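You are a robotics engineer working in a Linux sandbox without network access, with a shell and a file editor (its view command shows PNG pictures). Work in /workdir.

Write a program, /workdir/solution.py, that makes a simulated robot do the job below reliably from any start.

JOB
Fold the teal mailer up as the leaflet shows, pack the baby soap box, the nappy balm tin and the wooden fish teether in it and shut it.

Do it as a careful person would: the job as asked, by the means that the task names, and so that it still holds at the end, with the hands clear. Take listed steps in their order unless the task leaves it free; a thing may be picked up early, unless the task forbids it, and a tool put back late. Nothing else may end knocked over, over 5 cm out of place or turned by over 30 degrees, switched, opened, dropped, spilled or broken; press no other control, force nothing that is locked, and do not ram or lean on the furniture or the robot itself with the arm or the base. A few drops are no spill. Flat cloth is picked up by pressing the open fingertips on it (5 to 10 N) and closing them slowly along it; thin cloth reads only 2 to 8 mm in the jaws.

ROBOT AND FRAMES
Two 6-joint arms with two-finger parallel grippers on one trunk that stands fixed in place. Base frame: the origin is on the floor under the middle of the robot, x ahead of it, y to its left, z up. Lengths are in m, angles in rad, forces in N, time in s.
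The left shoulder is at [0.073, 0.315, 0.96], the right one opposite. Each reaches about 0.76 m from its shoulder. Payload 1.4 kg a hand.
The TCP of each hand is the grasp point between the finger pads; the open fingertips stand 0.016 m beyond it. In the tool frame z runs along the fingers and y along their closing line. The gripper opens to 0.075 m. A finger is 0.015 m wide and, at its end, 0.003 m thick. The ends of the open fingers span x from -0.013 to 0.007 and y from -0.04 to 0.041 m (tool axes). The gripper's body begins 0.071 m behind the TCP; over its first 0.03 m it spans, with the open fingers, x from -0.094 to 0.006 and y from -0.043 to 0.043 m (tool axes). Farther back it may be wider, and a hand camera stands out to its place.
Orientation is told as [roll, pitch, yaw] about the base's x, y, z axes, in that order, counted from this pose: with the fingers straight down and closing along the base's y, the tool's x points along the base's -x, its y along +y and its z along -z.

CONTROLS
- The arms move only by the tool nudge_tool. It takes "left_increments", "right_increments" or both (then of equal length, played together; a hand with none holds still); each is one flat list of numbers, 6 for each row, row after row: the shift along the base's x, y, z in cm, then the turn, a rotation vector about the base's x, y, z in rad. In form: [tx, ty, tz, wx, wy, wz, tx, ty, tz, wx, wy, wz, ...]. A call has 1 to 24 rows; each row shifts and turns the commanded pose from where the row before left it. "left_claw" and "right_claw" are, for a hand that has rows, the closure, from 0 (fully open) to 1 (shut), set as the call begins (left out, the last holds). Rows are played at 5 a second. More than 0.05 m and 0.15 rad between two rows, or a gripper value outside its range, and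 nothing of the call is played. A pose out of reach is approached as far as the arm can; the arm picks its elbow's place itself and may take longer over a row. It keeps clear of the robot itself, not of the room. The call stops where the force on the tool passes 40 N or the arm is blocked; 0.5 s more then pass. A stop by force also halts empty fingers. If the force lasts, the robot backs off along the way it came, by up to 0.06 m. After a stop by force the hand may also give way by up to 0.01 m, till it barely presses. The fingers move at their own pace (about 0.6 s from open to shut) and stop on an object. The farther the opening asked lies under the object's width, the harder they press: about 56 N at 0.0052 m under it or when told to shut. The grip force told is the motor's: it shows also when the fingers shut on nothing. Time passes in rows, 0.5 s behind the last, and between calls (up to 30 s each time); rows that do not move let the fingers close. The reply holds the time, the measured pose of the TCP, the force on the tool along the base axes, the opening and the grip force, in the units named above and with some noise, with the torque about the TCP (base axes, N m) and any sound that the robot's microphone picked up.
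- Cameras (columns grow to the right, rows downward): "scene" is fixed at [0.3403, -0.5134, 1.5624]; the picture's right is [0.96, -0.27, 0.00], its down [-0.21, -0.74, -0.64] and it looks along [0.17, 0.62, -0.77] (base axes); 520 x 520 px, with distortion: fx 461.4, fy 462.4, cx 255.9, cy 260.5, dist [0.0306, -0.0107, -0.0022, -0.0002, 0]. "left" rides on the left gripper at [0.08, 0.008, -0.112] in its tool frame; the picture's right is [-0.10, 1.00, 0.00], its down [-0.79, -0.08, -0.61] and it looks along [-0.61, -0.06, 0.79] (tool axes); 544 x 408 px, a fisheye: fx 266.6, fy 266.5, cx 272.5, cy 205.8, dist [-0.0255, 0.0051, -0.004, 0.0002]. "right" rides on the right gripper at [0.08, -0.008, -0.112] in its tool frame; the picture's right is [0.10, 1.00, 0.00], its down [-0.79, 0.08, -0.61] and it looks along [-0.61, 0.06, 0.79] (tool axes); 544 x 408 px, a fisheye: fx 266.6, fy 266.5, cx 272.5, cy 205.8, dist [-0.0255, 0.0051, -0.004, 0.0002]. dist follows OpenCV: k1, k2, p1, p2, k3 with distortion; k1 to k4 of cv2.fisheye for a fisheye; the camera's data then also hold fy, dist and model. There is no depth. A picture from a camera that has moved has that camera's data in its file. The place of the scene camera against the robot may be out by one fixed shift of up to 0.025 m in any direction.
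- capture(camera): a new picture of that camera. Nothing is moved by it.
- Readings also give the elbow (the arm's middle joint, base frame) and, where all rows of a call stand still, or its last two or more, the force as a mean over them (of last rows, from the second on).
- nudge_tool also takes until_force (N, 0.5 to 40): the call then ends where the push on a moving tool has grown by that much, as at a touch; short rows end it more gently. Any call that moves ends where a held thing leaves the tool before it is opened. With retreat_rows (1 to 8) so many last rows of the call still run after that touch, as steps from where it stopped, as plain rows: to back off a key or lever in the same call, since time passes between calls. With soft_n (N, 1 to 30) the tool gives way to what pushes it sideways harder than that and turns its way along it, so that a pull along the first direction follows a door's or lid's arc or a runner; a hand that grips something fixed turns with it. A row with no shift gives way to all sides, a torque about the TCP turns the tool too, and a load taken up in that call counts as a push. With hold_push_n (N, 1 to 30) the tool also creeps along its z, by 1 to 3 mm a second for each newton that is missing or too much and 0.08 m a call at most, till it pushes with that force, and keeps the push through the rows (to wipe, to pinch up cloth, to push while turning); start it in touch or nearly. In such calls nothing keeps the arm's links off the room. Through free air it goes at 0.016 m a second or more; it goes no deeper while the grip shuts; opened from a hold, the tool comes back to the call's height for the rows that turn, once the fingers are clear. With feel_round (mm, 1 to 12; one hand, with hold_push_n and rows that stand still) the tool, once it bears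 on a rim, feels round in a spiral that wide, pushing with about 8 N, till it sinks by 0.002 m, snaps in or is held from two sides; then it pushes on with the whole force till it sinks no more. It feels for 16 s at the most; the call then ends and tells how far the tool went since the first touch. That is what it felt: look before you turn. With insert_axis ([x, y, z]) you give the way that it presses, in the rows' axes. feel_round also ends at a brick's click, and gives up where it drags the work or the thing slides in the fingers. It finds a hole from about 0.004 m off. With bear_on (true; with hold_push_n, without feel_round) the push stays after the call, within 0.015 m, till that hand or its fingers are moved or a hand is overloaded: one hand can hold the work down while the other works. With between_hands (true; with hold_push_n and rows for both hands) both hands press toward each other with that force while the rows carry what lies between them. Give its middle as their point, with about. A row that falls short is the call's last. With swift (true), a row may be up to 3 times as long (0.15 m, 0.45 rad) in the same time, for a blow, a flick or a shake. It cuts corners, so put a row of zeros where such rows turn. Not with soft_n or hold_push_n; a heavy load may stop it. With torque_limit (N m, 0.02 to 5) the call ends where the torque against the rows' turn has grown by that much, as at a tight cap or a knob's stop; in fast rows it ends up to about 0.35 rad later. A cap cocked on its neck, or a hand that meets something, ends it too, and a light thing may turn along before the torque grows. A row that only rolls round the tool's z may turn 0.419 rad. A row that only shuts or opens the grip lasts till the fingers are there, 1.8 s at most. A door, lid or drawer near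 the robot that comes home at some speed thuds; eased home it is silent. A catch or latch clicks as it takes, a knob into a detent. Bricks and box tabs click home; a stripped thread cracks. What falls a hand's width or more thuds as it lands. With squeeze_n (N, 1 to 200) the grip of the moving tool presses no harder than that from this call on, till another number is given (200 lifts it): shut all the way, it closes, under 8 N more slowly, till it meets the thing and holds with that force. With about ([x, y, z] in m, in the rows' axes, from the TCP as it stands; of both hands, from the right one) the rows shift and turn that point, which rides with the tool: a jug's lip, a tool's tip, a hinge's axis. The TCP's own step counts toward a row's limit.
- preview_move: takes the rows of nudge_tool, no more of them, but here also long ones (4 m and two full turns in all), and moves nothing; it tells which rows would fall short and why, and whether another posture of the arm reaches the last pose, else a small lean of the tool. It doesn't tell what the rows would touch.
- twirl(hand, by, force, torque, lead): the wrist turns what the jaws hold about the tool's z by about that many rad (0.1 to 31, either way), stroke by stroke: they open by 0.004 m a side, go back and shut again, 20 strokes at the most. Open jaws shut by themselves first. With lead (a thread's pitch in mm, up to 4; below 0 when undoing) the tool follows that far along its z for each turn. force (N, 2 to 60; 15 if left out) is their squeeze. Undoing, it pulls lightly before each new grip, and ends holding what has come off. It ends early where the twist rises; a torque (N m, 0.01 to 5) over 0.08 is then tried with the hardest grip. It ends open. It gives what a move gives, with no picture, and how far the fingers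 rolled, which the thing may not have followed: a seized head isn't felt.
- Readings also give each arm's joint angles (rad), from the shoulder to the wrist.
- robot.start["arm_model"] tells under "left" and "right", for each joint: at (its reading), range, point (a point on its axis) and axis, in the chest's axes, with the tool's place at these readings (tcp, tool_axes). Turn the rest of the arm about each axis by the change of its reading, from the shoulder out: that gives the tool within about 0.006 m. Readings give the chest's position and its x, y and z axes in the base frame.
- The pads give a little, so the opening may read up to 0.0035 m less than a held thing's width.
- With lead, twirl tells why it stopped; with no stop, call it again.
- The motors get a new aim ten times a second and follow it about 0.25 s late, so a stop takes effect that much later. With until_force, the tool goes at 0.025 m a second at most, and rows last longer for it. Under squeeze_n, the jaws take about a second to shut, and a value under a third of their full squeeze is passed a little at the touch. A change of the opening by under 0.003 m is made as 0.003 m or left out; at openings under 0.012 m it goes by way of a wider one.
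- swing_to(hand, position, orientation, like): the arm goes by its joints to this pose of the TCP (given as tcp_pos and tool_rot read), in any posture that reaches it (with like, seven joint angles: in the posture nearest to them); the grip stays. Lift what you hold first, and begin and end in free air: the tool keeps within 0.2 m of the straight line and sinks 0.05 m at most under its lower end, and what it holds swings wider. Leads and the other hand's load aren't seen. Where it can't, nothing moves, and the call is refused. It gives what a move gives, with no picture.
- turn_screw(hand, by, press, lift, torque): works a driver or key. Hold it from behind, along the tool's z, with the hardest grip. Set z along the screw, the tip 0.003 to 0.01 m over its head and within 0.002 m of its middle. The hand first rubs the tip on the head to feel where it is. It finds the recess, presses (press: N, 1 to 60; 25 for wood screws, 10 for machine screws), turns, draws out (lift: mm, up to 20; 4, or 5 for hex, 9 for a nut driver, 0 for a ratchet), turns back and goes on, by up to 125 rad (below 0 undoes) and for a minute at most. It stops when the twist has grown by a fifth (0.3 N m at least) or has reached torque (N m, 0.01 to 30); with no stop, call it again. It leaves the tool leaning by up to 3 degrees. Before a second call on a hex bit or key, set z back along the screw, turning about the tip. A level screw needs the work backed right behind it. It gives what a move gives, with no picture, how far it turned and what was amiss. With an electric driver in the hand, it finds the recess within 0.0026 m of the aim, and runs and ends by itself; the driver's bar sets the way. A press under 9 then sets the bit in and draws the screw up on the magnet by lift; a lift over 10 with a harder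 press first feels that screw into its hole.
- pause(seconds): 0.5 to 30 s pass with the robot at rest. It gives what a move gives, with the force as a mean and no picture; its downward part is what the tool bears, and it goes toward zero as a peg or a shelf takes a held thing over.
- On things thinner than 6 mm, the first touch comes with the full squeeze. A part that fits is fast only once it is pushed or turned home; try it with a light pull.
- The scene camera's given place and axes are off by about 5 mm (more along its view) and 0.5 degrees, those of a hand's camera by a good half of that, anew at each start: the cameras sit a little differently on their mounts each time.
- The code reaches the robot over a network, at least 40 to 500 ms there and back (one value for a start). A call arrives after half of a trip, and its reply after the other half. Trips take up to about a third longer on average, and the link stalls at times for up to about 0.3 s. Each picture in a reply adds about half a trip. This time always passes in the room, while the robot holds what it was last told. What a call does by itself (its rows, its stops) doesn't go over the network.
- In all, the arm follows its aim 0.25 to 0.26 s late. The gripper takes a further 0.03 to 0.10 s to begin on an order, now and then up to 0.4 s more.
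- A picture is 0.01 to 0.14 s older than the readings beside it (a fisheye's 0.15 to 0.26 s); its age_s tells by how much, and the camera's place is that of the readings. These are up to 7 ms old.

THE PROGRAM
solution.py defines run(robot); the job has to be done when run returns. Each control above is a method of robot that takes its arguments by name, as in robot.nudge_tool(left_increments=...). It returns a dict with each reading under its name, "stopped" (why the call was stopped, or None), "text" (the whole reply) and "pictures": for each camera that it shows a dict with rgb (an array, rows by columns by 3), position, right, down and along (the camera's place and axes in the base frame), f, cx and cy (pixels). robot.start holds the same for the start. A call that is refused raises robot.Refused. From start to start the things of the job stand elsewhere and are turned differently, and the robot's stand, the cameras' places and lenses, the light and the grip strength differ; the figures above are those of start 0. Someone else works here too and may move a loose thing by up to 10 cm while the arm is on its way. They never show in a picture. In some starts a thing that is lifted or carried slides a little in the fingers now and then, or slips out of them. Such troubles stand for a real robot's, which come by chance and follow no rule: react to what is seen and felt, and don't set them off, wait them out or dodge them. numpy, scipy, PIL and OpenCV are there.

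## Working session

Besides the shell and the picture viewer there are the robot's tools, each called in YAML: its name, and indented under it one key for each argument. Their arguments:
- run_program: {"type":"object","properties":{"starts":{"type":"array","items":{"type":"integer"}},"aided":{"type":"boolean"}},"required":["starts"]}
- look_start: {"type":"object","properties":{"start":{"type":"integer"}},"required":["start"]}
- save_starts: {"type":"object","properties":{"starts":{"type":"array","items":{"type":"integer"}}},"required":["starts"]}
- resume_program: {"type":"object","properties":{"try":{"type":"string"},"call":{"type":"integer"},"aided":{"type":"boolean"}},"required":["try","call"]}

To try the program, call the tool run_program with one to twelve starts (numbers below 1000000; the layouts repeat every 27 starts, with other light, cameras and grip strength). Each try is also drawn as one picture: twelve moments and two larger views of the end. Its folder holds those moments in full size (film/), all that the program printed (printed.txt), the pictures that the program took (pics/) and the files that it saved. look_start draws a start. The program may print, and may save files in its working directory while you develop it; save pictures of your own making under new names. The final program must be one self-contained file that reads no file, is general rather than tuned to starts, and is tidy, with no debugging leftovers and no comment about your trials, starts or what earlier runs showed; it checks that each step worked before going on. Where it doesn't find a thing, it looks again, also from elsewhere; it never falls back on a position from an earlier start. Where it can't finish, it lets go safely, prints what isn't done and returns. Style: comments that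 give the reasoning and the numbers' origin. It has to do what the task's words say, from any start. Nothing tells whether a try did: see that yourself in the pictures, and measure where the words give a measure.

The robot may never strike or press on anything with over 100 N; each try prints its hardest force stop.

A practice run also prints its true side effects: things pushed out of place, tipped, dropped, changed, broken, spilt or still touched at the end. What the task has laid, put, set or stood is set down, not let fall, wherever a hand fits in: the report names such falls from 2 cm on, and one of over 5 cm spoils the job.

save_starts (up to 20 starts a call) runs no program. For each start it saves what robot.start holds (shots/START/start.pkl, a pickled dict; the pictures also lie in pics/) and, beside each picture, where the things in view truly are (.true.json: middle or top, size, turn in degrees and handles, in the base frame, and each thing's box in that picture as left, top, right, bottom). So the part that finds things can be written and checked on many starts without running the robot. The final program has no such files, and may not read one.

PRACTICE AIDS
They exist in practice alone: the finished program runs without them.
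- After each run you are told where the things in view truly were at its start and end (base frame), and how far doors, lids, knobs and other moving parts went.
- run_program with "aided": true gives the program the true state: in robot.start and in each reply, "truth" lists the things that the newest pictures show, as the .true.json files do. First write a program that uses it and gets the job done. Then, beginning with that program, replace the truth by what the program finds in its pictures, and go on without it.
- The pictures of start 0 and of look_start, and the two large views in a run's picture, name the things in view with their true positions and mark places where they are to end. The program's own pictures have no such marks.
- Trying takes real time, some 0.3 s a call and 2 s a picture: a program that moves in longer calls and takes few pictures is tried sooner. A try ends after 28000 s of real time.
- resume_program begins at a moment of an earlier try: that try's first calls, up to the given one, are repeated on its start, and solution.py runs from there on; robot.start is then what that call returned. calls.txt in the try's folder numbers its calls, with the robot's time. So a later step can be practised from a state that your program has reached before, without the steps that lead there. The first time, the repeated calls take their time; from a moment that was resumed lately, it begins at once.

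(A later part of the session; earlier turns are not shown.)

run_program:
  starts: [84,85,86,87,88,89,90,91,92,93]

```text
start 84: the program ran to its end; ended at 959 s after 592 calls; force stops 0; side effects: none; picture: runs/142_start84/film.png
truly, at the start (base frame, m): teal mailer middle [0.425, -0.005, 0.741], turned -33.0 degrees; baby soap box middle [0.639, 0.298, 0.749], turned 55.0 degrees; teal mailer inside top [0.427, -0.002, 0.743], turned -33.0 degrees; nappy balm tin middle [0.313, 0.283, 0.749], turned 126.0 degrees; wooden fish teether middle [0.446, -0.379, 0.749], turned -23.0 degrees; teal mailer left lid wing middle [0.421, 0.195, 0.741], turned to 0.0 degrees (shut 90.0, open 0.0); teal mailer left back ear middle [0.366, 0.131, 0.741], turned to 0.0 degrees (shut 90.0, open 0.0); teal mailer left front ear middle [0.277, -0.005, 0.741], turned to -0.0 degrees (shut 90.0, open 0.0); teal mailer left wall top middle [0.287, 0.085, 0.741], turned to 0.0 degrees (shut 90.0, open 0.0); teal mailer left inner wall middle [0.26, 0.103, 0.741], turned to 0.0 degrees (shut 90.0, open 0.0); teal mailer lid middle [0.515, 0.133, 0.741], turned to -0.0 degrees (shut 90.0, open 0.0); teal mailer left outer wall middle [0.314, 0.068, 0.741], turned to -0.0 degrees (shut 90.0, open 0.0); teal mailer front wall middle [0.38, -0.074, 0.741], turned to 0.0 degrees (shut 90.0, open 0.0); teal mailer tuck flap middle [0.558, 0.198, 0.741], turned to -0.0 degrees (shut 90.0, open 0.0); teal mailer back wall middle [0.471, 0.065, 0.741], turned to -0.0 degrees (shut 90.0, open 0.0); teal mailer right front ear middle [0.484, -0.141, 0.741], turned to -0.0 degrees (shut 90.0, open 0.0)
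truly, at the end (base frame, m): teal mailer middle [0.414, -0.017, 0.741], turned -89.0 degrees; baby soap box middle [0.418, 0.041, 0.752], turned -3.0 degrees; teal mailer inside top [0.418, -0.017, 0.743], turned -89.0 degrees; nappy balm tin middle [0.418, -0.074, 0.752], turned 66.0 degrees; wooden fish teether middle [0.418, -0.017, 0.752], turned 0.0 degrees; teal mailer right wall top middle [0.416, -0.117, 0.799], turned to 92.6 degrees (shut 90.0, open 0.0); teal mailer right outer wall middle [0.416, -0.12, 0.771], turned to 89.5 degrees (shut 90.0, open 0.0); teal mailer right lid wing middle [0.416, -0.109, 0.776], turned to 89.1 degrees (shut 90.0, open 0.0); teal mailer right inner wall middle [0.416, -0.113, 0.771], turned to 86.7 degrees (shut 90.0, open 0.0); teal mailer left wall top middle [0.413, 0.083, 0.799], turned to 92.2 degrees (shut 90.0, open 0.0); teal mailer left outer wall middle [0.413, 0.087, 0.771], turned to 89.5 degrees (shut 90.0, open 0.0); teal mailer left inner wall middle [0.413, 0.08, 0.771], turned to 87.1 degrees (shut 90.0, open 0.0); teal mailer left lid wing middle [0.413, 0.075, 0.776], turned to 89.2 degrees (shut 90.0, open 0.0); teal mailer lid middle [0.414, -0.017, 0.797], turned to 91.2 degrees (shut 90.0, open 0.0); teal mailer front wall middle [0.36, -0.018, 0.77], turned to 89.1 degrees (shut 90.0, open 0.0); teal mailer tuck flap middle [0.363, -0.018, 0.769], turned to 88.4 degrees (shut 90.0, open 0.0)
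truly, parts that move: teal mailer left lid wing turns from 90 (shut) to 0 (open) degrees: 0 at the start, 0 to 172 on the way, 89.2 at the end; teal mailer left back ear turns from 90 (shut) to 0 (open) degrees: 0 at the start, -40.1 to 165.1 on the way, 89.5 at the end; teal mailer left front ear turns from 90 (shut) to 0 (open) degrees: -0 at the start, -0 to 163.2 on the way, 89.5 at the end; teal mailer left wall top turns from 90 (shut) to 0 (open) degrees: 0 at the start, 0 to 97.8 on the way, 92.2 at the end; teal mailer left inner wall turns from 90 (shut) to 0 (open) degrees: 0 at the start, 0 to 108 on the way, 87.1 at the end; teal mailer lid turns from 90 (shut) to 0 (open) degrees: -0 at the start, -56.1 to 91.2 on the way, 91.2 at the end; teal mailer left outer wall turns from 90 (shut) to 0 (open) degrees: -0 at the start, -0 to 90.5 on the way, 89.5 at the end; teal mailer front wall turns from 90 (shut) to 0 (open) degrees: 0 at the start, 0 to 116.7 on the way, 89.1 at the end
The mailer is folded, packed and shut.

start 85: the program ran to its end; ended at 926 s after 568 calls; force stops 0; side effects: none; picture: runs/142_start85/film.png
truly, at the start (base frame, m): teal mailer middle [0.388, 0.017, 0.741], turned -97.0 degrees; baby soap box middle [0.534, 0.366, 0.749], turned -170.0 degrees; teal mailer inside top [0.392, 0.017, 0.743], turned -97.0 degrees; nappy balm tin middle [0.571, 0.229, 0.749], turned 136.0 degrees; wooden fish teether middle [0.424, -0.294, 0.749], turned -43.0 degrees; teal mailer right front ear middle [0.292, -0.095, 0.741], turned to -0.0 degrees (shut 90.0, open 0.0); teal mailer right outer wall middle [0.372, -0.114, 0.741], turned to -0.0 degrees (shut 90.0, open 0.0); teal mailer right wall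 top middle [0.368, -0.146, 0.741], turned to 0.0 degrees (shut 90.0, open 0.0); teal mailer right inner wall middle [0.364, -0.178, 0.741], turned to 0.0 degrees (shut 90.0, open 0.0); teal mailer front wall middle [0.306, 0.027, 0.741], turned to -0.0 degrees (shut 90.0, open 0.0); teal mailer right back ear middle [0.454, -0.115, 0.741], turned to 0.0 degrees (shut 90.0, open 0.0); teal mailer back wall middle [0.47, 0.007, 0.741], turned to -0.0 degrees (shut 90.0, open 0.0); teal mailer right lid wing middle [0.538, -0.115, 0.741], turned to 0.0 degrees (shut 90.0, open 0.0); teal mailer lid middle [0.551, -0.002, 0.741], turned to -0.0 degrees (shut 90.0, open 0.0); teal mailer left front ear middle [0.322, 0.15, 0.741], turned to -0.0 degrees (shut 90.0, open 0.0); teal mailer left outer wall middle [0.404, 0.149, 0.741], turned to -0.0 degrees (shut 90.0, open 0.0)
truly, at the end (base frame, m): teal mailer middle [0.405, -0.001, 0.741], turned -88.0 degrees; baby soap box middle [0.408, 0.058, 0.752], turned 179.0 degrees; teal mailer inside top [0.409, -0.001, 0.743], turned -88.0 degrees; nappy balm tin middle [0.41, -0.058, 0.752], turned 138.0 degrees; wooden fish teether middle [0.407, -0.001, 0.752], turned 2.0 degrees; teal mailer right wall top middle [0.409, -0.101, 0.799], turned to 92.9 degrees (shut 90.0, open 0.0); teal mailer left wall top middle [0.402, 0.099, 0.799], turned to 92.8 degrees (shut 90.0, open 0.0); teal mailer right outer wall middle [0.409, -0.104, 0.771], turned to 89.5 degrees (shut 90.0, open 0.0); teal mailer right lid wing middle [0.409, -0.093, 0.776], turned to 88.9 degrees (shut 90.0, open 0.0); teal mailer right inner wall middle [0.409, -0.097, 0.771], turned to 86.4 degrees (shut 90.0, open 0.0); teal mailer left outer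 wall middle [0.402, 0.103, 0.771], turned to 89.5 degrees (shut 90.0, open 0.0); teal mailer left inner wall middle [0.402, 0.096, 0.771], turned to 86.5 degrees (shut 90.0, open 0.0); teal mailer left lid wing middle [0.403, 0.092, 0.776], turned to 88.9 degrees (shut 90.0, open 0.0); teal mailer lid middle [0.406, -0.001, 0.797], turned to 91.2 degrees (shut 90.0, open 0.0); teal mailer front wall middle [0.351, -0.003, 0.77], turned to 89.1 degrees (shut 90.0, open 0.0); teal mailer tuck flap middle [0.354, -0.002, 0.769], turned to 88.4 degrees (shut 90.0, open 0.0)
truly, parts that move: teal mailer right front ear turns from 90 (shut) to 0 (open) degrees: -0 at the start, -0 to 172 on the way, 89.5 at the end; teal mailer right outer wall turns from 90 (shut) to 0 (open) degrees: -0 at the start, -0 to 90.4 on the way, 89.5 at the end; teal mailer right wall top turns from 90 (shut) to 0 (open) degrees: 0 at the start, 0 to 100.3 on the way, 92.9 at the end; teal mailer right inner wall turns from 90 (shut) to 0 (open) degrees: 0 at the start, 0 to 109.9 on the way, 86.4 at the end; teal mailer front wall turns from 90 (shut) to 0 (open) degrees: -0 at the start, -0 to 116.3 on the way, 89.1 at the end; teal mailer right back ear turns from 90 (shut) to 0 (open) degrees: 0 at the start, -78.8 to 171.3 on the way, 89.5 at the end; teal mailer back wall turns from 90 (shut) to 0 (open) degrees: -0 at the start, -0 to 161.6 on the way, 91.3 at the end; teal mailer right lid wing turns from 90 (shut) to 0 (open) degrees: 0 at the start, -14.3 to 172 on the way, 88.9 at the end
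The mailer is folded, packed and shut.

start 86: the program ran to its end; ended at 915 s after 607 calls; force stops 0; side effects: none; picture: runs/142_start86/film.png
truly, at the start (base frame, m): teal mailer middle [0.35, 0.091, 0.741], turned -97.0 degrees; baby soap box middle [0.483, 0.306, 0.749], turned -83.0 degrees; teal mailer inside top [0.354, 0.091, 0.743], turned -97.0 degrees; nappy balm tin middle [0.387, 0.392, 0.749], turned -67.0 degrees; wooden fish teether middle [0.468, -0.344, 0.749], turned -24.0 degrees; teal mailer left front ear middle [0.284, 0.224, 0.741], turned to -0.0 degrees (shut 90.0, open 0.0); teal mailer left outer wall middle [0.367, 0.223, 0.741], turned to -0.0 degrees (shut 90.0, open 0.0); teal mailer left wall top middle [0.371, 0.255, 0.741], turned to 0.0 degrees (shut 90.0, open 0.0); teal mailer left inner wall middle [0.375, 0.286, 0.741], turned to 0.0 degrees (shut 90.0, open 0.0); teal mailer right front ear middle [0.253, -0.021, 0.741], turned to -0.0 degrees (shut 90.0, open 0.0); teal mailer right outer wall middle [0.333, -0.04, 0.741], turned to 0.0 degrees (shut 90.0, open 0.0); teal mailer right wall top middle [0.329, -0.072, 0.741], turned to 0.0 degrees (shut 90.0, open 0.0); teal mailer right inner wall middle [0.325, -0.104, 0.741], turned to 0.0 degrees (shut 90.0, open 0.0); teal mailer left back ear middle [0.446, 0.204, 0.741], turned to 0.0 degrees (shut 90.0, open 0.0); teal mailer front wall middle [0.268, 0.102, 0.741], turned to -0.0 degrees (shut 90.0, open 0.0); teal mailer right back ear middle [0.415, -0.042, 0.741], turned to 0.0 degrees (shut 90.0, open 0.0)
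truly, at the end (base frame, m): teal mailer middle [0.404, -0.008, 0.741], turned -90.0 degrees; baby soap box middle [0.408, 0.049, 0.752], turned -4.0 degrees; teal mailer inside top [0.408, -0.008, 0.743], turned -90.0 degrees; nappy balm tin middle [0.406, -0.066, 0.752], turned -67.0 degrees; wooden fish teether middle [0.409, -0.009, 0.752], turned 0.0 degrees; teal mailer right wall top middle [0.404, -0.108, 0.799], turned to 92.7 degrees (shut 90.0, open 0.0); teal mailer left wall top middle [0.404, 0.092, 0.799], turned to 92.7 degrees (shut 90.0, open 0.0); teal mailer right outer wall middle [0.404, -0.111, 0.771], turned to 89.5 degrees (shut 90.0, open 0.0); teal mailer right lid wing middle [0.405, -0.1, 0.776], turned to 89.3 degrees (shut 90.0, open 0.0); teal mailer right inner wall middle [0.404, -0.104, 0.771], turned to 86.6 degrees (shut 90.0, open 0.0); teal mailer left outer wall middle [0.404, 0.096, 0.771], turned to 89.5 degrees (shut 90.0, open 0.0); teal mailer left inner wall middle [0.404, 0.089, 0.771], turned to 86.6 degrees (shut 90.0, open 0.0); teal mailer left lid wing middle [0.405, 0.083, 0.776], turned to 92.1 degrees (shut 90.0, open 0.0); teal mailer lid middle [0.404, -0.008, 0.797], turned to 91.1 degrees (shut 90.0, open 0.0); teal mailer front wall middle [0.35, -0.008, 0.77], turned to 89.1 degrees (shut 90.0, open 0.0); teal mailer tuck flap middle [0.353, -0.008, 0.769], turned to 88.5 degrees (shut 90.0, open 0.0)
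truly, parts that move: teal mailer left front ear turns from 90 (shut) to 0 (open) degrees: -0 at the start, -0 to 158.6 on the way, 89.5 at the end; teal mailer left outer wall turns from 90 (shut) to 0 (open) degrees: -0 at the start, -0.1 to 90.5 on the way, 89.5 at the end; teal mailer left wall top turns from 90 (shut) to 0 (open) degrees: 0 at the start, 0 to 97.7 on the way, 92.7 at the end; teal mailer left inner wall turns from 90 (shut) to 0 (open) degrees: 0 at the start, 0 to 111 on the way, 86.6 at the end; teal mailer right front ear turns from 90 (shut) to 0 (open) degrees: -0 at the start, -0 to 172 on the way, 89.5 at the end; teal mailer right outer wall turns from 90 (shut) to 0 (open) degrees: 0 at the start, 0 to 90.5 on the way, 89.5 at the end; teal mailer right wall top turns from 90 (shut) to 0 (open) degrees: 0 at the start, 0 to 99.8 on the way, 92.7 at the end; teal mailer right inner wall turns from 90 (shut) to 0 (open) degrees: 0 at the start, 0 to 110.8 on the way, 86.6 at the end
pack: a move was stopped (stopped in row 5 (left hand): the held thing left the tool; the commanded pose is now the measured one); trying again
The mailer is folded, packed and shut.

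start 87: the program ran to its end; ended at 920 s after 602 calls; force stops 0; side effects: none; picture: runs/142_start87/film.png
truly, at the start (base frame, m): teal mailer middle [0.453, -0.017, 0.741], turned -160.0 degrees; baby soap box middle [0.32, 0.226, 0.749], turned 64.0 degrees; teal mailer inside top [0.454, -0.02, 0.743], turned -160.0 degrees; nappy balm tin middle [0.415, 0.417, 0.749], turned 52.0 degrees; wooden fish teether middle [0.505, -0.428, 0.749], turned -23.0 degrees; teal mailer right wall top middle [0.297, -0.072, 0.741], turned to 0.0 degrees (shut 90.0, open 0.0); teal mailer right inner wall middle [0.268, -0.082, 0.741], turned to 0.0 degrees (shut 90.0, open 0.0); teal mailer right back ear middle [0.364, -0.135, 0.741], turned to 0.0 degrees (shut 90.0, open 0.0); teal mailer right outer wall middle [0.328, -0.061, 0.741], turned to -0.0 degrees (shut 90.0, open 0.0); teal mailer right lid wing middle [0.401, -0.21, 0.741], turned to 0.0 degrees (shut 90.0, open 0.0); teal mailer right front ear middle [0.309, 0.019, 0.741], turned to -0.0 degrees (shut 90.0, open 0.0); teal mailer back wall middle [0.481, -0.095, 0.741], turned to -0.0 degrees (shut 90.0, open 0.0); teal mailer lid middle [0.508, -0.172, 0.741], turned to -0.0 degrees (shut 90.0, open 0.0); teal mailer front wall middle [0.425, 0.061, 0.741], turned to 0.0 degrees (shut 90.0, open 0.0); teal mailer tuck flap middle [0.534, -0.245, 0.741], turned to -0.0 degrees (shut 90.0, open 0.0); teal mailer left back ear middle [0.597, -0.052, 0.741], turned to 0.0 degrees (shut 90.0, open 0.0)
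truly, at the end (base frame, m): teal mailer middle [0.398, 0.002, 0.741], turned -90.0 degrees; baby soap box middle [0.403, 0.061, 0.752], turned -2.0 degrees; teal mailer inside top [0.402, 0.002, 0.743], turned -90.0 degrees; nappy balm tin middle [0.404, -0.057, 0.752], turned 54.0 degrees; wooden fish teether middle [0.403, 0.002, 0.752], turned 2.0 degrees; teal mailer left wall top middle [0.398, 0.102, 0.799], turned to 92.2 degrees (shut 90.0, open 0.0); teal mailer right wall top middle [0.398, -0.098, 0.799], turned to 92.5 degrees (shut 90.0, open 0.0); teal mailer left outer wall middle [0.398, 0.105, 0.771], turned to 89.5 degrees (shut 90.0, open 0.0); teal mailer right outer wall middle [0.398, -0.102, 0.771], turned to 89.5 degrees (shut 90.0, open 0.0); teal mailer left inner wall middle [0.398, 0.098, 0.771], turned to 87.1 degrees (shut 90.0, open 0.0); teal mailer left lid wing middle [0.398, 0.094, 0.776], turned to 90.5 degrees (shut 90.0, open 0.0); teal mailer right inner wall middle [0.398, -0.095, 0.771], turned to 86.7 degrees (shut 90.0, open 0.0); teal mailer right lid wing middle [0.399, -0.091, 0.776], turned to 88.9 degrees (shut 90.0, open 0.0); teal mailer lid middle [0.398, 0.002, 0.797], turned to 91.1 degrees (shut 90.0, open 0.0); teal mailer front wall middle [0.344, 0.002, 0.77], turned to 89.1 degrees (shut 90.0, open 0.0); teal mailer tuck flap middle [0.347, 0.002, 0.769], turned to 88.5 degrees (shut 90.0, open 0.0)
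truly, parts that move: teal mailer right wall top turns from 90 (shut) to 0 (open) degrees: 0 at the start, 0 to 100.1 on the way, 92.5 at the end; teal mailer right inner wall turns from 90 (shut) to 0 (open) degrees: 0 at the start, 0 to 110.4 on the way, 86.7 at the end; teal mailer right back ear turns from 90 (shut) to 0 (open) degrees: 0 at the start, -78.8 to 172 on the way, 89.5 at the end; teal mailer right outer wall turns from 90 (shut) to 0 (open) degrees: -0 at the start, -0 to 90.4 on the way, 89.5 at the end; teal mailer right lid wing turns from 90 (shut) to 0 (open) degrees: 0 at the start, -14.9 to 171.6 on the way, 88.9 at the end; teal mailer right front ear turns from 90 (shut) to 0 (open) degrees: -0 at the start, -0 to 172 on the way, 89.5 at the end; teal mailer back wall turns from 90 (shut) to 0 (open) degrees: -0 at the start, -0 to 161.5 on the way, 91.3 at the end; teal mailer lid turns from 90 (shut) to 0 (open) degrees: -0 at the start, -55.3 to 91.2 on the way, 91.1 at the end
The mailer is folded, packed and shut.

start 88: the program ran to its end; ended at 902 s after 573 calls; force stops 0; side effects: none; picture: runs/142_start88/film.png
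truly, at the start (base frame, m): teal mailer middle [0.384, 0.132, 0.741], turned -84.0 degrees; baby soap box middle [0.432, 0.416, 0.749], turned -167.0 degrees; teal mailer inside top [0.388, 0.132, 0.743], turned -84.0 degrees; nappy balm tin middle [0.389, 0.58, 0.749], turned 30.0 degrees; wooden fish teether middle [0.503, -0.342, 0.749], turned -21.0 degrees; teal mailer right front ear middle [0.316, 0.0, 0.741], turned to -0.0 degrees (shut 90.0, open 0.0); teal mailer right outer wall middle [0.398, 0.0, 0.741], turned to -0.0 degrees (shut 90.0, open 0.0); teal mailer right wall top middle [0.401, -0.032, 0.741], turned to 0.0 degrees (shut 90.0, open 0.0); teal mailer right inner wall middle [0.405, -0.064, 0.741], turned to 0.0 degrees (shut 90.0, open 0.0); teal mailer front wall middle [0.302, 0.123, 0.741], turned to -0.0 degrees (shut 90.0, open 0.0); teal mailer right back ear middle [0.478, 0.017, 0.741], turned to 0.0 degrees (shut 90.0, open 0.0); teal mailer back wall middle [0.467, 0.141, 0.741], turned to -0.0 degrees (shut 90.0, open 0.0); teal mailer left front ear middle [0.29, 0.246, 0.741], turned to -0.0 degrees (shut 90.0, open 0.0); teal mailer left inner wall middle [0.363, 0.327, 0.741], turned to 0.0 degrees (shut 90.0, open 0.0); teal mailer right lid wing middle [0.56, 0.037, 0.741], turned to 0.0 degrees (shut 90.0, open 0.0); teal mailer left outer wall middle [0.37, 0.264, 0.741], turned to -0.0 degrees (shut 90.0, open 0.0)
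truly, at the end (base frame, m): teal mailer middle [0.41, -0.003, 0.741], turned -88.0 degrees; baby soap box middle [0.41, 0.056, 0.752], turned 179.0 degrees; teal mailer inside top [0.414, -0.003, 0.743], turned -88.0 degrees; nappy balm tin middle [0.417, -0.06, 0.752], turned 32.0 degrees; wooden fish teether middle [0.416, -0.002, 0.752], turned 1.0 degrees; teal mailer right wall top middle [0.414, -0.104, 0.799], turned to 92.6 degrees (shut 90.0, open 0.0); teal mailer left wall top middle [0.407, 0.097, 0.799], turned to 92.5 degrees (shut 90.0, open 0.0); teal mailer right outer wall middle [0.414, -0.107, 0.771], turned to 89.5 degrees (shut 90.0, open 0.0); teal mailer right lid wing middle [0.414, -0.096, 0.776], turned to 89.0 degrees (shut 90.0, open 0.0); teal mailer right inner wall middle [0.414, -0.1, 0.771], turned to 86.7 degrees (shut 90.0, open 0.0); teal mailer left outer wall middle [0.407, 0.1, 0.771], turned to 89.5 degrees (shut 90.0, open 0.0); teal mailer left lid wing middle [0.407, 0.089, 0.776], turned to 88.9 degrees (shut 90.0, open 0.0); teal mailer left inner wall middle [0.407, 0.093, 0.771], turned to 86.8 degrees (shut 90.0, open 0.0); teal mailer lid middle [0.41, -0.003, 0.797], turned to 91.0 degrees (shut 90.0, open 0.0); teal mailer front wall middle [0.356, -0.005, 0.77], turned to 89.1 degrees (shut 90.0, open 0.0); teal mailer tuck flap middle [0.359, -0.005, 0.77], turned to 88.6 degrees (shut 90.0, open 0.0)
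truly, parts that move: teal mailer right front ear turns from 90 (shut) to 0 (open) degrees: -0 at the start, -0 to 172 on the way, 89.5 at the end; teal mailer right outer wall turns from 90 (shut) to 0 (open) degrees: -0 at the start, -0 to 90.4 on the way, 89.5 at the end; teal mailer right wall top turns from 90 (shut) to 0 (open) degrees: 0 at the start, 0 to 100.2 on the way, 92.6 at the end; teal mailer right inner wall turns from 90 (shut) to 0 (open) degrees: 0 at the start, 0 to 108.1 on the way, 86.7 at the end; teal mailer front wall turns from 90 (shut) to 0 (open) degrees: -0 at the start, -0 to 116.8 on the way, 89.1 at the end; teal mailer right back ear turns from 90 (shut) to 0 (open) degrees: 0 at the start, -78.9 to 168.5 on the way, 89.5 at the end; teal mailer back wall turns from 90 (shut) to 0 (open) degrees: -0 at the start, -0 to 161.6 on the way, 91.3 at the end; teal mailer left front ear turns from 90 (shut) to 0 (open) degrees: -0 at the start, -0 to 159.8 on the way, 89.5 at the end
The mailer is folded, packed and shut.

start 89: the program ran to its end; ended at 909 s after 590 calls; force stops 0; side effects: none; picture: runs/142_start89/film.png
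truly, at the start (base frame, m): teal mailer middle [0.377, 0.086, 0.741], turned -57.0 degrees; baby soap box middle [0.595, 0.32, 0.749], turned 46.0 degrees; teal mailer inside top [0.38, 0.088, 0.743], turned -57.0 degrees; nappy balm tin middle [0.454, 0.356, 0.749], turned 54.0 degrees; wooden fish teether middle [0.433, -0.254, 0.749], turned 122.0 degrees; teal mailer front wall middle [0.307, 0.041, 0.741], turned to -0.0 degrees (shut 90.0, open 0.0); teal mailer left back ear middle [0.379, 0.234, 0.741], turned to 0.0 degrees (shut 90.0, open 0.0); teal mailer left lid wing middle [0.454, 0.271, 0.741], turned to 0.0 degrees (shut 90.0, open 0.0); teal mailer left inner wall middle [0.27, 0.252, 0.741], turned to 0.0 degrees (shut 90.0, open 0.0); teal mailer left wall top middle [0.288, 0.225, 0.741], turned to 0.0 degrees (shut 90.0, open 0.0); teal mailer left outer wall middle [0.305, 0.198, 0.741], turned to -0.0 degrees (shut 90.0, open 0.0); teal mailer right front ear middle [0.375, -0.062, 0.741], turned to -0.0 degrees (shut 90.0, open 0.0); teal mailer left front ear middle [0.241, 0.146, 0.741], turned to -0.0 degrees (shut 90.0, open 0.0); teal mailer right outer wall middle [0.448, -0.025, 0.741], turned to -0.0 degrees (shut 90.0, open 0.0); teal mailer back wall middle [0.447, 0.131, 0.741], turned to -0.0 degrees (shut 90.0, open 0.0); teal mailer lid middle [0.515, 0.175, 0.741], turned to -0.0 degrees (shut 90.0, open 0.0)
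truly, at the end (base frame, m): teal mailer middle [0.398, -0.008, 0.741], turned -89.0 degrees; baby soap box middle [0.405, 0.048, 0.752], turned -5.0 degrees; teal mailer inside top [0.402, -0.008, 0.743], turned -89.0 degrees; nappy balm tin middle [0.402, -0.066, 0.752], turned 61.0 degrees; wooden fish teether middle [0.397, -0.008, 0.752], turned -179.0 degrees; teal mailer right wall top middle [0.4, -0.109, 0.799], turned to 92.6 degrees (shut 90.0, open 0.0); teal mailer left wall top middle [0.397, 0.092, 0.799], turned to 93.4 degrees (shut 90.0, open 0.0); teal mailer right outer wall middle [0.4, -0.112, 0.771], turned to 89.5 degrees (shut 90.0, open 0.0); teal mailer right inner wall middle [0.4, -0.105, 0.771], turned to 86.7 degrees (shut 90.0, open 0.0); teal mailer right lid wing middle [0.4, -0.1, 0.776], turned to 90.0 degrees (shut 90.0, open 0.0); teal mailer left outer wall middle [0.397, 0.095, 0.771], turned to 89.5 degrees (shut 90.0, open 0.0); teal mailer left lid wing middle [0.397, 0.084, 0.776], turned to 88.9 degrees (shut 90.0, open 0.0); teal mailer left inner wall middle [0.397, 0.088, 0.771], turned to 85.8 degrees (shut 90.0, open 0.0); teal mailer lid middle [0.398, -0.008, 0.797], turned to 91.0 degrees (shut 90.0, open 0.0); teal mailer front wall middle [0.344, -0.009, 0.77], turned to 89.1 degrees (shut 90.0, open 0.0); teal mailer tuck flap middle [0.347, -0.009, 0.77], turned to 88.6 degrees (shut 90.0, open 0.0)
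truly, parts that move: teal mailer front wall turns from 90 (shut) to 0 (open) degrees: -0 at the start, -0 to 116.6 on the way, 89.1 at the end; teal mailer left back ear turns from 90 (shut) to 0 (open) degrees: 0 at the start, -40 to 163.3 on the way, 89.5 at the end; teal mailer left lid wing turns from 90 (shut) to 0 (open) degrees: 0 at the start, 0 to 169.4 on the way, 88.9 at the end; teal mailer left inner wall turns from 90 (shut) to 0 (open) degrees: 0 at the start, 0 to 101.8 on the way, 85.8 at the end; teal mailer left wall top turns from 90 (shut) to 0 (open) degrees: 0 at the start, 0 to 98.4 on the way, 93.4 at the end; teal mailer left outer wall turns from 90 (shut) to 0 (open) degrees: -0 at the start, -0 to 90.5 on the way, 89.5 at the end; teal mailer right front ear turns from 90 (shut) to 0 (open) degrees: -0 at the start, -0 to 172 on the way, 89.5 at the end; teal mailer left front ear turns from 90 (shut) to 0 (open) degrees: -0 at the start, -0 to 164 on the way, 89.5 at the end
The mailer is folded, packed and shut.

start 90: the program ran to its end; ended at 875 s after 570 calls; force stops 0; side effects: none; picture: runs/142_start90/film.png
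truly, at the start (base frame, m): teal mailer middle [0.333, 0.003, 0.741], turned -91.0 degrees; baby soap box middle [0.469, 0.451, 0.749], turned 64.0 degrees; teal mailer inside top [0.337, 0.002, 0.743], turned -91.0 degrees; nappy balm tin middle [0.491, 0.267, 0.749], turned -99.0 degrees; wooden fish teether middle [0.286, -0.413, 0.749], turned 152.0 degrees; teal mailer left wall top middle [0.337, 0.167, 0.741], turned to 0.0 degrees (shut 90.0, open 0.0); teal mailer left outer wall middle [0.336, 0.135, 0.741], turned to -0.0 degrees (shut 90.0, open 0.0); teal mailer left front ear middle [0.254, 0.128, 0.741], turned to -0.0 degrees (shut 90.0, open 0.0); teal mailer left inner wall middle [0.338, 0.199, 0.741], turned to 0.0 degrees (shut 90.0, open 0.0); teal mailer front wall middle [0.25, 0.005, 0.741], turned to 0.0 degrees (shut 90.0, open 0.0); teal mailer right front ear middle [0.249, -0.119, 0.741], turned to -0.0 degrees (shut 90.0, open 0.0); teal mailer right outer wall middle [0.33, -0.13, 0.741], turned to -0.0 degrees (shut 90.0, open 0.0); teal mailer left back ear middle [0.418, 0.124, 0.741], turned to 0.0 degrees (shut 90.0, open 0.0); teal mailer right wall top middle [0.329, -0.162, 0.741], turned to 0.0 degrees (shut 90.0, open 0.0); teal mailer right inner wall middle [0.329, -0.194, 0.741], turned to 0.0 degrees (shut 90.0, open 0.0); teal mailer right back ear middle [0.412, -0.123, 0.741], turned to 0.0 degrees (shut 90.0, open 0.0)
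truly, at the end (base frame, m): teal mailer middle [0.425, -0.011, 0.741], turned -88.0 degrees; baby soap box middle [0.43, 0.049, 0.752], turned -3.0 degrees; teal mailer inside top [0.429, -0.011, 0.743], turned -88.0 degrees; nappy balm tin middle [0.426, -0.065, 0.752], turned -95.0 degrees; wooden fish teether middle [0.425, -0.009, 0.752], turned -179.0 degrees; teal mailer right wall top middle [0.428, -0.111, 0.799], turned to 93.0 degrees (shut 90.0, open 0.0); teal mailer right outer wall middle [0.428, -0.114, 0.771], turned to 89.5 degrees (shut 90.0, open 0.0); teal mailer left wall top middle [0.421, 0.089, 0.799], turned to 92.9 degrees (shut 90.0, open 0.0); teal mailer right lid wing middle [0.428, -0.103, 0.776], turned to 89.7 degrees (shut 90.0, open 0.0); teal mailer right inner wall middle [0.428, -0.107, 0.771], turned to 86.3 degrees (shut 90.0, open 0.0); teal mailer left outer wall middle [0.421, 0.093, 0.771], turned to 89.5 degrees (shut 90.0, open 0.0); teal mailer left inner wall middle [0.421, 0.086, 0.771], turned to 86.4 degrees (shut 90.0, open 0.0); teal mailer left lid wing middle [0.422, 0.082, 0.776], turned to 88.9 degrees (shut 90.0, open 0.0); teal mailer lid middle [0.425, -0.011, 0.797], turned to 91.1 degrees (shut 90.0, open 0.0); teal mailer front wall middle [0.37, -0.013, 0.77], turned to 89.1 degrees (shut 90.0, open 0.0); teal mailer tuck flap middle [0.373, -0.013, 0.769], turned to 88.5 degrees (shut 90.0, open 0.0)
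truly, parts that move: teal mailer left wall top turns from 90 (shut) to 0 (open) degrees: 0 at the start, 0 to 95.4 on the way, 92.9 at the end; teal mailer left outer wall turns from 90 (shut) to 0 (open) degrees: -0 at the start, -0 to 90.5 on the way, 89.5 at the end; teal mailer left front ear turns from 90 (shut) to 0 (open) degrees: -0 at the start, -0 to 161 on the way, 89.5 at the end; teal mailer left inner wall turns from 90 (shut) to 0 (open) degrees: 0 at the start, 0 to 111.1 on the way, 86.4 at the end; teal mailer front wall turns from 90 (shut) to 0 (open) degrees: 0 at the start, 0 to 116.3 on the way, 89.1 at the end; teal mailer right front ear turns from 90 (shut) to 0 (open) degrees: -0 at the start, -0 to 172 on the way, 89.5 at the end; teal mailer right outer wall turns from 90 (shut) to 0 (open) degrees: -0 at the start, -0 to 90.4 on the way, 89.5 at the end; teal mailer left back ear turns from 90 (shut) to 0 (open) degrees: 0 at the start, -39 to 163.8 on the way, 89.5 at the end
The mailer is folded, packed and shut.

start 91: the program ran to its end; ended at 1081 s after 621 calls; force stops 0; side effects: none; picture: runs/142_start91/film.png
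truly, at the start (base frame, m): teal mailer middle [0.413, -0.011, 0.741], turned -132.0 degrees; baby soap box middle [0.349, 0.245, 0.749], turned 103.0 degrees; teal mailer inside top [0.416, -0.014, 0.743], turned -132.0 degrees; nappy balm tin middle [0.468, 0.4, 0.749], turned -142.0 degrees; wooden fish teether middle [0.498, -0.399, 0.749], turned -164.0 degrees; teal mailer right outer wall middle [0.323, -0.109, 0.741], turned to -0.0 degrees (shut 90.0, open 0.0); teal mailer right wall top middle [0.302, -0.133, 0.741], turned to 0.0 degrees (shut 90.0, open 0.0); teal mailer right inner wall middle [0.28, -0.156, 0.741], turned to 0.0 degrees (shut 90.0, open 0.0); teal mailer right back ear middle [0.39, -0.157, 0.741], turned to 0.0 degrees (shut 90.0, open 0.0); teal mailer right front ear middle [0.269, -0.047, 0.741], turned to -0.0 degrees (shut 90.0, open 0.0); teal mailer left front ear middle [0.436, 0.135, 0.741], turned to -0.0 degrees (shut 90.0, open 0.0); teal mailer front wall middle [0.352, 0.045, 0.741], turned to 0.0 degrees (shut 90.0, open 0.0); teal mailer back wall middle [0.474, -0.067, 0.741], turned to -0.0 degrees (shut 90.0, open 0.0); teal mailer right lid wing middle [0.458, -0.206, 0.741], turned to 0.0 degrees (shut 90.0, open 0.0); teal mailer left outer wall middle [0.502, 0.087, 0.741], turned to -0.0 degrees (shut 90.0, open 0.0); teal mailer left wall top middle [0.524, 0.111, 0.741], turned to 0.0 degrees (shut 90.0, open 0.0)
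truly, at the end (base frame, m): teal mailer middle [0.417, -0.006, 0.741], turned -88.0 degrees; baby soap box middle [0.42, 0.051, 0.752], turned 176.0 degrees; teal mailer inside top [0.421, -0.006, 0.743], turned -88.0 degrees; nappy balm tin middle [0.423, -0.065, 0.752], turned -138.0 degrees; wooden fish teether middle [0.42, -0.005, 0.752], turned -178.0 degrees; teal mailer right wall top middle [0.42, -0.107, 0.799], turned to 93.7 degrees (shut 90.0, open 0.0); teal mailer right outer wall middle [0.42, -0.11, 0.771], turned to 89.5 degrees (shut 90.0, open 0.0); teal mailer left wall top middle [0.414, 0.094, 0.799], turned to 93.3 degrees (shut 90.0, open 0.0); teal mailer right lid wing middle [0.42, -0.098, 0.776], turned to 89.8 degrees (shut 90.0, open 0.0); teal mailer right inner wall middle [0.42, -0.103, 0.771], turned to 85.6 degrees (shut 90.0, open 0.0); teal mailer left outer wall middle [0.414, 0.097, 0.771], turned to 89.5 degrees (shut 90.0, open 0.0); teal mailer left inner wall middle [0.414, 0.09, 0.771], turned to 86.0 degrees (shut 90.0, open 0.0); teal mailer left lid wing middle [0.415, 0.083, 0.776], turned to 95.9 degrees (shut 90.0, open 0.0); teal mailer lid middle [0.417, -0.006, 0.797], turned to 90.9 degrees (shut 90.0, open 0.0); teal mailer front wall middle [0.362, -0.008, 0.77], turned to 89.1 degrees (shut 90.0, open 0.0); teal mailer tuck flap middle [0.365, -0.008, 0.77], turned to 88.6 degrees (shut 90.0, open 0.0)
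truly, parts that move: teal mailer right outer wall turns from 90 (shut) to 0 (open) degrees: -0 at the start, -0 to 90.4 on the way, 89.5 at the end; teal mailer right wall top turns from 90 (shut) to 0 (open) degrees: 0 at the start, 0 to 100.3 on the way, 93.7 at the end; teal mailer right inner wall turns from 90 (shut) to 0 (open) degrees: 0 at the start, 0 to 111 on the way, 85.6 at the end; teal mailer right back ear turns from 90 (shut) to 0 (open) degrees: 0 at the start, -78.8 to 170.8 on the way, 89.5 at the end; teal mailer right front ear turns from 90 (shut) to 0 (open) degrees: -0 at the start, -0 to 172 on the way, 89.5 at the end; teal mailer left front ear turns from 90 (shut) to 0 (open) degrees: -0 at the start, -0 to 164.8 on the way, 89.5 at the end; teal mailer front wall turns from 90 (shut) to 0 (open) degrees: 0 at the start, 0 to 116.6 on the way, 89.1 at the end; teal mailer back wall turns from 90 (shut) to 0 (open) degrees: -0 at the start, -0 to 161.6 on the way, 91.3 at the end
lift_wing: the lid wing has not come up; trying again
The mailer is folded, packed and shut.

start 92: the program ran to its end; ended at 871 s after 568 calls; force stops 0; side effects: none; picture: runs/142_start92/film.png
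truly, at the start (base frame, m): teal mailer middle [0.424, 0.037, 0.741], turned -51.0 degrees; baby soap box middle [0.437, 0.555, 0.749], turned -126.0 degrees; teal mailer inside top [0.427, 0.04, 0.743], turned -51.0 degrees; nappy balm tin middle [0.507, 0.326, 0.749], turned 0.0 degrees; wooden fish teether middle [0.352, -0.33, 0.749], turned -146.0 degrees; teal mailer left inner wall middle [0.3, 0.19, 0.741], turned to 0.0 degrees (shut 90.0, open 0.0); teal mailer front wall middle [0.36, -0.015, 0.741], turned to -0.0 degrees (shut 90.0, open 0.0); teal mailer left wall top middle [0.32, 0.165, 0.741], turned to 0.0 degrees (shut 90.0, open 0.0); teal mailer left outer wall middle [0.34, 0.14, 0.741], turned to -0.0 degrees (shut 90.0, open 0.0); teal mailer right front ear middle [0.439, -0.11, 0.741], turned to -0.0 degrees (shut 90.0, open 0.0); teal mailer left back ear middle [0.409, 0.185, 0.741], turned to 0.0 degrees (shut 90.0, open 0.0); teal mailer left front ear middle [0.283, 0.082, 0.741], turned to -0.0 degrees (shut 90.0, open 0.0); teal mailer left lid wing middle [0.48, 0.229, 0.741], turned to 0.0 degrees (shut 90.0, open 0.0); teal mailer right outer wall middle [0.508, -0.065, 0.741], turned to -0.0 degrees (shut 90.0, open 0.0); teal mailer right wall top middle [0.528, -0.09, 0.741], turned to 0.0 degrees (shut 90.0, open 0.0); teal mailer right inner wall middle [0.548, -0.115, 0.741], turned to 0.0 degrees (shut 90.0, open 0.0)
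truly, at the end (base frame, m): teal mailer middle [0.394, -0.01, 0.741], turned -88.0 degrees; baby soap box middle [0.396, 0.048, 0.752], turned 178.0 degrees; teal mailer inside top [0.398, -0.01, 0.743], turned -88.0 degrees; nappy balm tin middle [0.397, -0.067, 0.752], turned -1.0 degrees; wooden fish teether middle [0.397, -0.009, 0.752], turned -177.0 degrees; teal mailer right wall top middle [0.396, -0.111, 0.799], turned to 92.9 degrees (shut 90.0, open 0.0); teal mailer right outer wall middle [0.396, -0.114, 0.771], turned to 89.5 degrees (shut 90.0, open 0.0); teal mailer right lid wing middle [0.397, -0.103, 0.776], turned to 88.9 degrees (shut 90.0, open 0.0); teal mailer right inner wall middle [0.396, -0.107, 0.771], turned to 86.4 degrees (shut 90.0, open 0.0); teal mailer left wall top middle [0.391, 0.09, 0.799], turned to 92.5 degrees (shut 90.0, open 0.0); teal mailer left outer wall middle [0.391, 0.093, 0.771], turned to 89.5 degrees (shut 90.0, open 0.0); teal mailer left inner wall middle [0.391, 0.086, 0.771], turned to 86.8 degrees (shut 90.0, open 0.0); teal mailer left lid wing middle [0.392, 0.082, 0.776], turned to 88.9 degrees (shut 90.0, open 0.0); teal mailer lid middle [0.394, -0.01, 0.797], turned to 91.1 degrees (shut 90.0, open 0.0); teal mailer front wall middle [0.339, -0.012, 0.77], turned to 89.1 degrees (shut 90.0, open 0.0); teal mailer tuck flap middle [0.342, -0.012, 0.769], turned to 88.5 degrees (shut 90.0, open 0.0)
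truly, parts that move: teal mailer left inner wall turns from 90 (shut) to 0 (open) degrees: 0 at the start, 0 to 110.8 on the way, 86.8 at the end; teal mailer front wall turns from 90 (shut) to 0 (open) degrees: -0 at the start, -0 to 116.7 on the way, 89.1 at the end; teal mailer left wall top turns from 90 (shut) to 0 (open) degrees: 0 at the start, 0 to 97.3 on the way, 92.5 at the end; teal mailer left outer wall turns from 90 (shut) to 0 (open) degrees: -0 at the start, -0.1 to 90.5 on the way, 89.5 at the end; teal mailer right front ear turns from 90 (shut) to 0 (open) degrees: -0 at the start, -0 to 172 on the way, 89.5 at the end; teal mailer left back ear turns from 90 (shut) to 0 (open) degrees: 0 at the start, -39.8 to 161.4 on the way, 89.5 at the end; teal mailer left front ear turns from 90 (shut) to 0 (open) degrees: -0 at the start, -0 to 161.8 on the way, 89.5 at the end; teal mailer left lid wing turns from 90 (shut) to 0 (open) degrees: 0 at the start, 0 to 172 on the way, 88.9 at the end
The mailer is folded, packed and shut.

start 93: the program ran to its end; ended at 974 s after 582 calls; force stops 0; side effects: none; picture: runs/142_start93/film.png
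truly, at the start (base frame, m): teal mailer middle [0.448, 0.012, 0.741], turned -90.0 degrees; baby soap box middle [0.377, 0.478, 0.749], turned -84.0 degrees; teal mailer inside top [0.452, 0.012, 0.743], turned -90.0 degrees; nappy balm tin middle [0.454, 0.332, 0.749], turned 109.0 degrees; wooden fish teether middle [0.579, -0.407, 0.749], turned -8.0 degrees; teal mailer right front ear middle [0.365, -0.111, 0.741], turned to -0.0 degrees (shut 90.0, open 0.0); teal mailer left front ear middle [0.367, 0.136, 0.741], turned to -0.0 degrees (shut 90.0, open 0.0); teal mailer front wall middle [0.365, 0.013, 0.741], turned to 0.0 degrees (shut 90.0, open 0.0); teal mailer left wall top middle [0.449, 0.177, 0.741], turned to 0.0 degrees (shut 90.0, open 0.0); teal mailer left inner wall middle [0.449, 0.209, 0.741], turned to 0.0 degrees (shut 90.0, open 0.0); teal mailer left outer wall middle [0.448, 0.145, 0.741], turned to -0.0 degrees (shut 90.0, open 0.0); teal mailer right outer wall middle [0.447, -0.12, 0.741], turned to -0.0 degrees (shut 90.0, open 0.0); teal mailer right wall top middle [0.447, -0.153, 0.741], turned to 0.0 degrees (shut 90.0, open 0.0); teal mailer right inner wall middle [0.447, -0.184, 0.741], turned to 0.0 degrees (shut 90.0, open 0.0); teal mailer left back ear middle [0.53, 0.135, 0.741], turned to 0.0 degrees (shut 90.0, open 0.0); teal mailer right back ear middle [0.529, -0.112, 0.741], turned to 0.0 degrees (shut 90.0, open 0.0)
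truly, at the end (base frame, m): teal mailer middle [0.415, -0.012, 0.741], turned -89.0 degrees; baby soap box middle [0.418, 0.047, 0.752], turned 179.0 degrees; teal mailer inside top [0.419, -0.012, 0.743], turned -89.0 degrees; nappy balm tin middle [0.418, -0.071, 0.752], turned 107.0 degrees; wooden fish teether middle [0.419, -0.011, 0.752], turned 2.0 degrees; teal mailer right wall top middle [0.417, -0.112, 0.799], turned to 93.1 degrees (shut 90.0, open 0.0); teal mailer left wall top middle [0.413, 0.088, 0.799], turned to 93.5 degrees (shut 90.0, open 0.0); teal mailer right outer wall middle [0.417, -0.115, 0.771], turned to 89.5 degrees (shut 90.0, open 0.0); teal mailer right lid wing middle [0.417, -0.104, 0.776], turned to 89.3 degrees (shut 90.0, open 0.0); teal mailer right inner wall middle [0.417, -0.108, 0.771], turned to 86.2 degrees (shut 90.0, open 0.0); teal mailer left outer wall middle [0.413, 0.092, 0.771], turned to 89.5 degrees (shut 90.0, open 0.0); teal mailer left lid wing middle [0.414, 0.081, 0.776], turned to 88.9 degrees (shut 90.0, open 0.0); teal mailer left inner wall middle [0.413, 0.085, 0.771], turned to 85.8 degrees (shut 90.0, open 0.0); teal mailer lid middle [0.415, -0.012, 0.797], turned to 90.9 degrees (shut 90.0, open 0.0); teal mailer front wall middle [0.361, -0.013, 0.77], turned to 89.1 degrees (shut 90.0, open 0.0); teal mailer tuck flap middle [0.364, -0.013, 0.77], turned to 88.7 degrees (shut 90.0, open 0.0)
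truly, parts that move: teal mailer right front ear turns from 90 (shut) to 0 (open) degrees: -0 at the start, -0 to 172 on the way, 89.5 at the end; teal mailer left front ear turns from 90 (shut) to 0 (open) degrees: -0 at the start, -0 to 159.5 on the way, 89.5 at the end; teal mailer front wall turns from 90 (shut) to 0 (open) degrees: 0 at the start, 0 to 116.6 on the way, 89.1 at the end; teal mailer left wall top turns from 90 (shut) to 0 (open) degrees: 0 at the start, 0 to 97.8 on the way, 93.5 at the end; teal mailer left inner wall turns from 90 (shut) to 0 (open) degrees: 0 at the start, 0 to 111 on the way, 85.8 at the end; teal mailer left outer wall turns from 90 (shut) to 0 (open) degrees: -0 at the start, -0 to 90.5 on the way, 89.5 at the end; teal mailer right outer wall turns from 90 (shut) to 0 (open) degrees: -0 at the start, -0 to 90.4 on the way, 89.5 at the end; teal mailer right wall top turns from 90 (shut) to 0 (open) degrees: 0 at the start, 0 to 100.1 on the way, 93.1 at the end
The mailer is folded, packed and shut.
```

View /workdir/runs/142_start86/film.png

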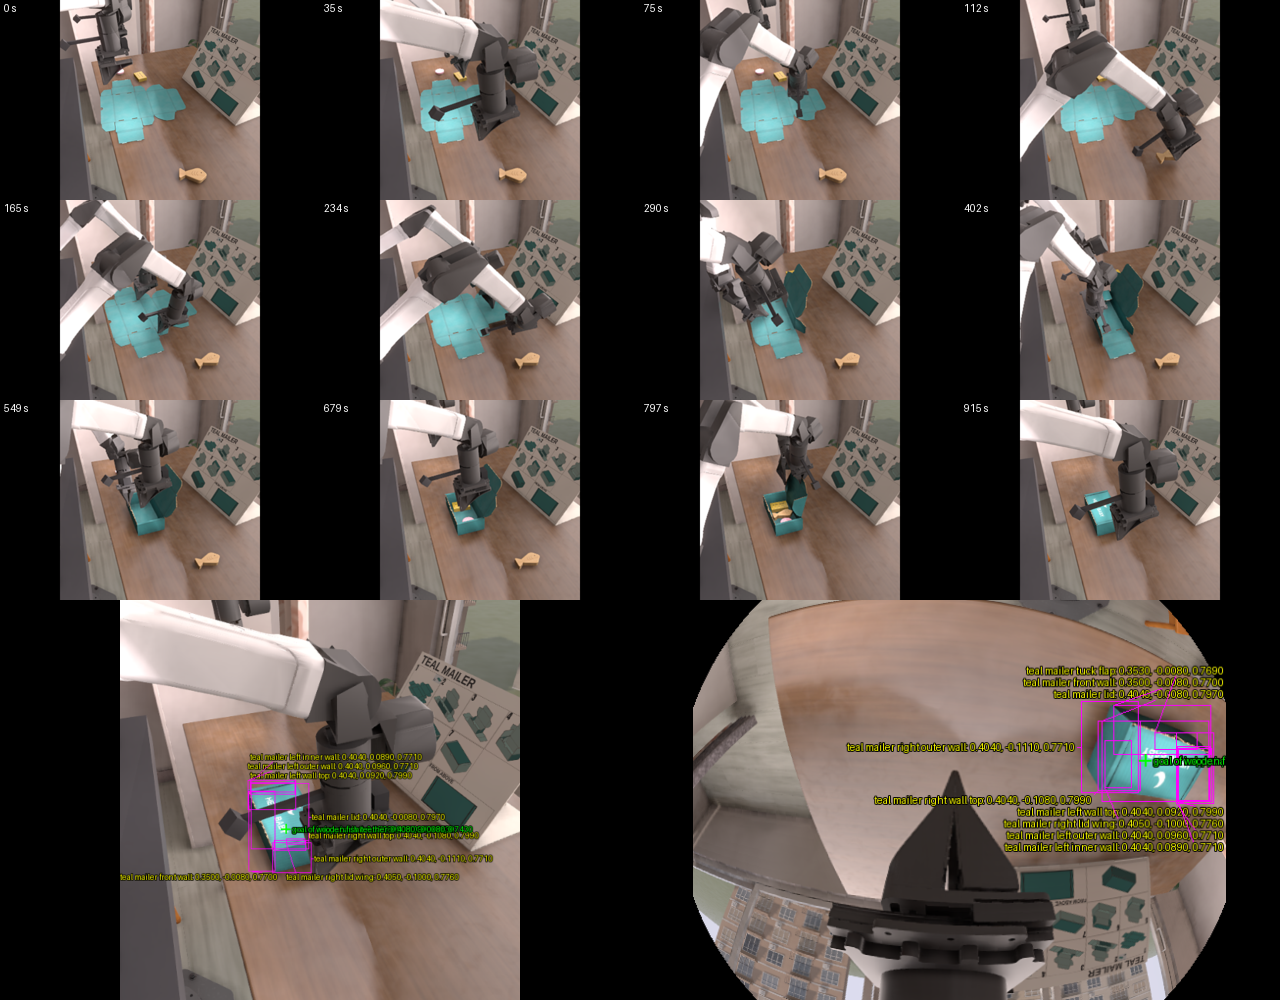

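View /workdir/runs/142_start91/film.png

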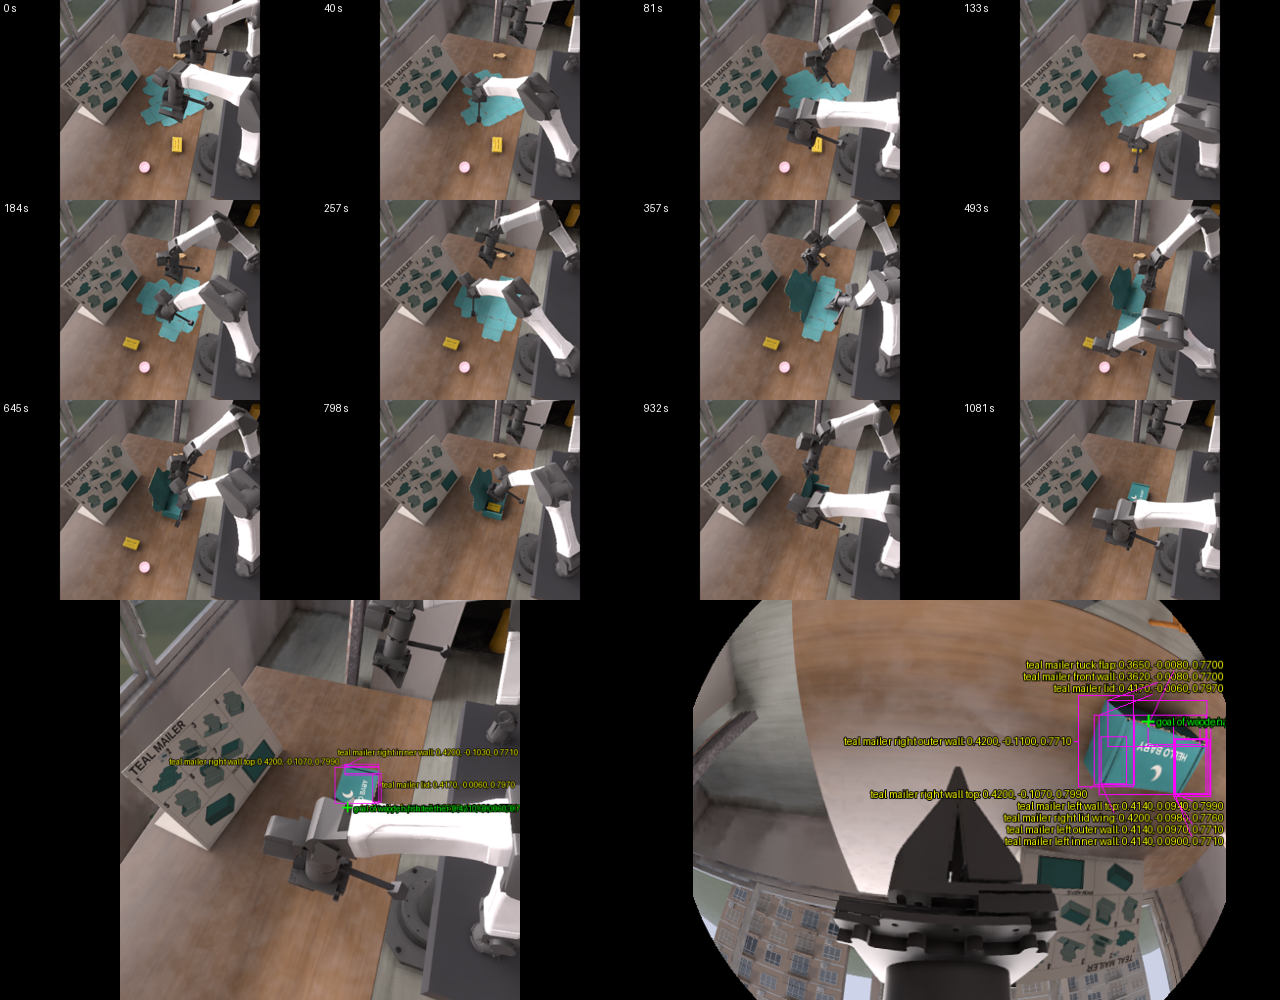

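```bash
cd /workdir && cp solution.py v/solution_142.py && for d in runs/142_start*; do echo "== $d"; cat $d/printed.txt; grep -ci "left the tool\|thud" $d/calls.txt; done; ls runs/142_start86; head -5 runs/142_start86/calls.txt
```

```text
== runs/142_start84
The mailer is folded, packed and shut.
0
== runs/142_start85
The mailer is folded, packed and shut.
0
== runs/142_start86
pack: a move was stopped (stopped in row 5 (left hand): the held thing left the tool; the commanded pose is now the measured one); trying again
The mailer is folded, packed and shut.
0
== runs/142_start87
The mailer is folded, packed and shut.
0
== runs/142_start88
The mailer is folded, packed and shut.
0
== runs/142_start89
The mailer is folded, packed and shut.
0
== runs/142_start90
The mailer is folded, packed and shut.
0
== runs/142_start91
lift_wing: the lid wing has not come up; trying again
The mailer is folded, packed and shut.
0
== runs/142_start92
The mailer is folded, packed and shut.
0
== runs/142_start93
The mailer is folded, packed and shut.
0
calls.txt
film
film.png
pics
printed.txt
solution.py
1 1.8 s nudge_tool
2 6.0 s nudge_tool
3 8.9 s nudge_tool
4 10.0 s pause
5 10.1 s capture
```

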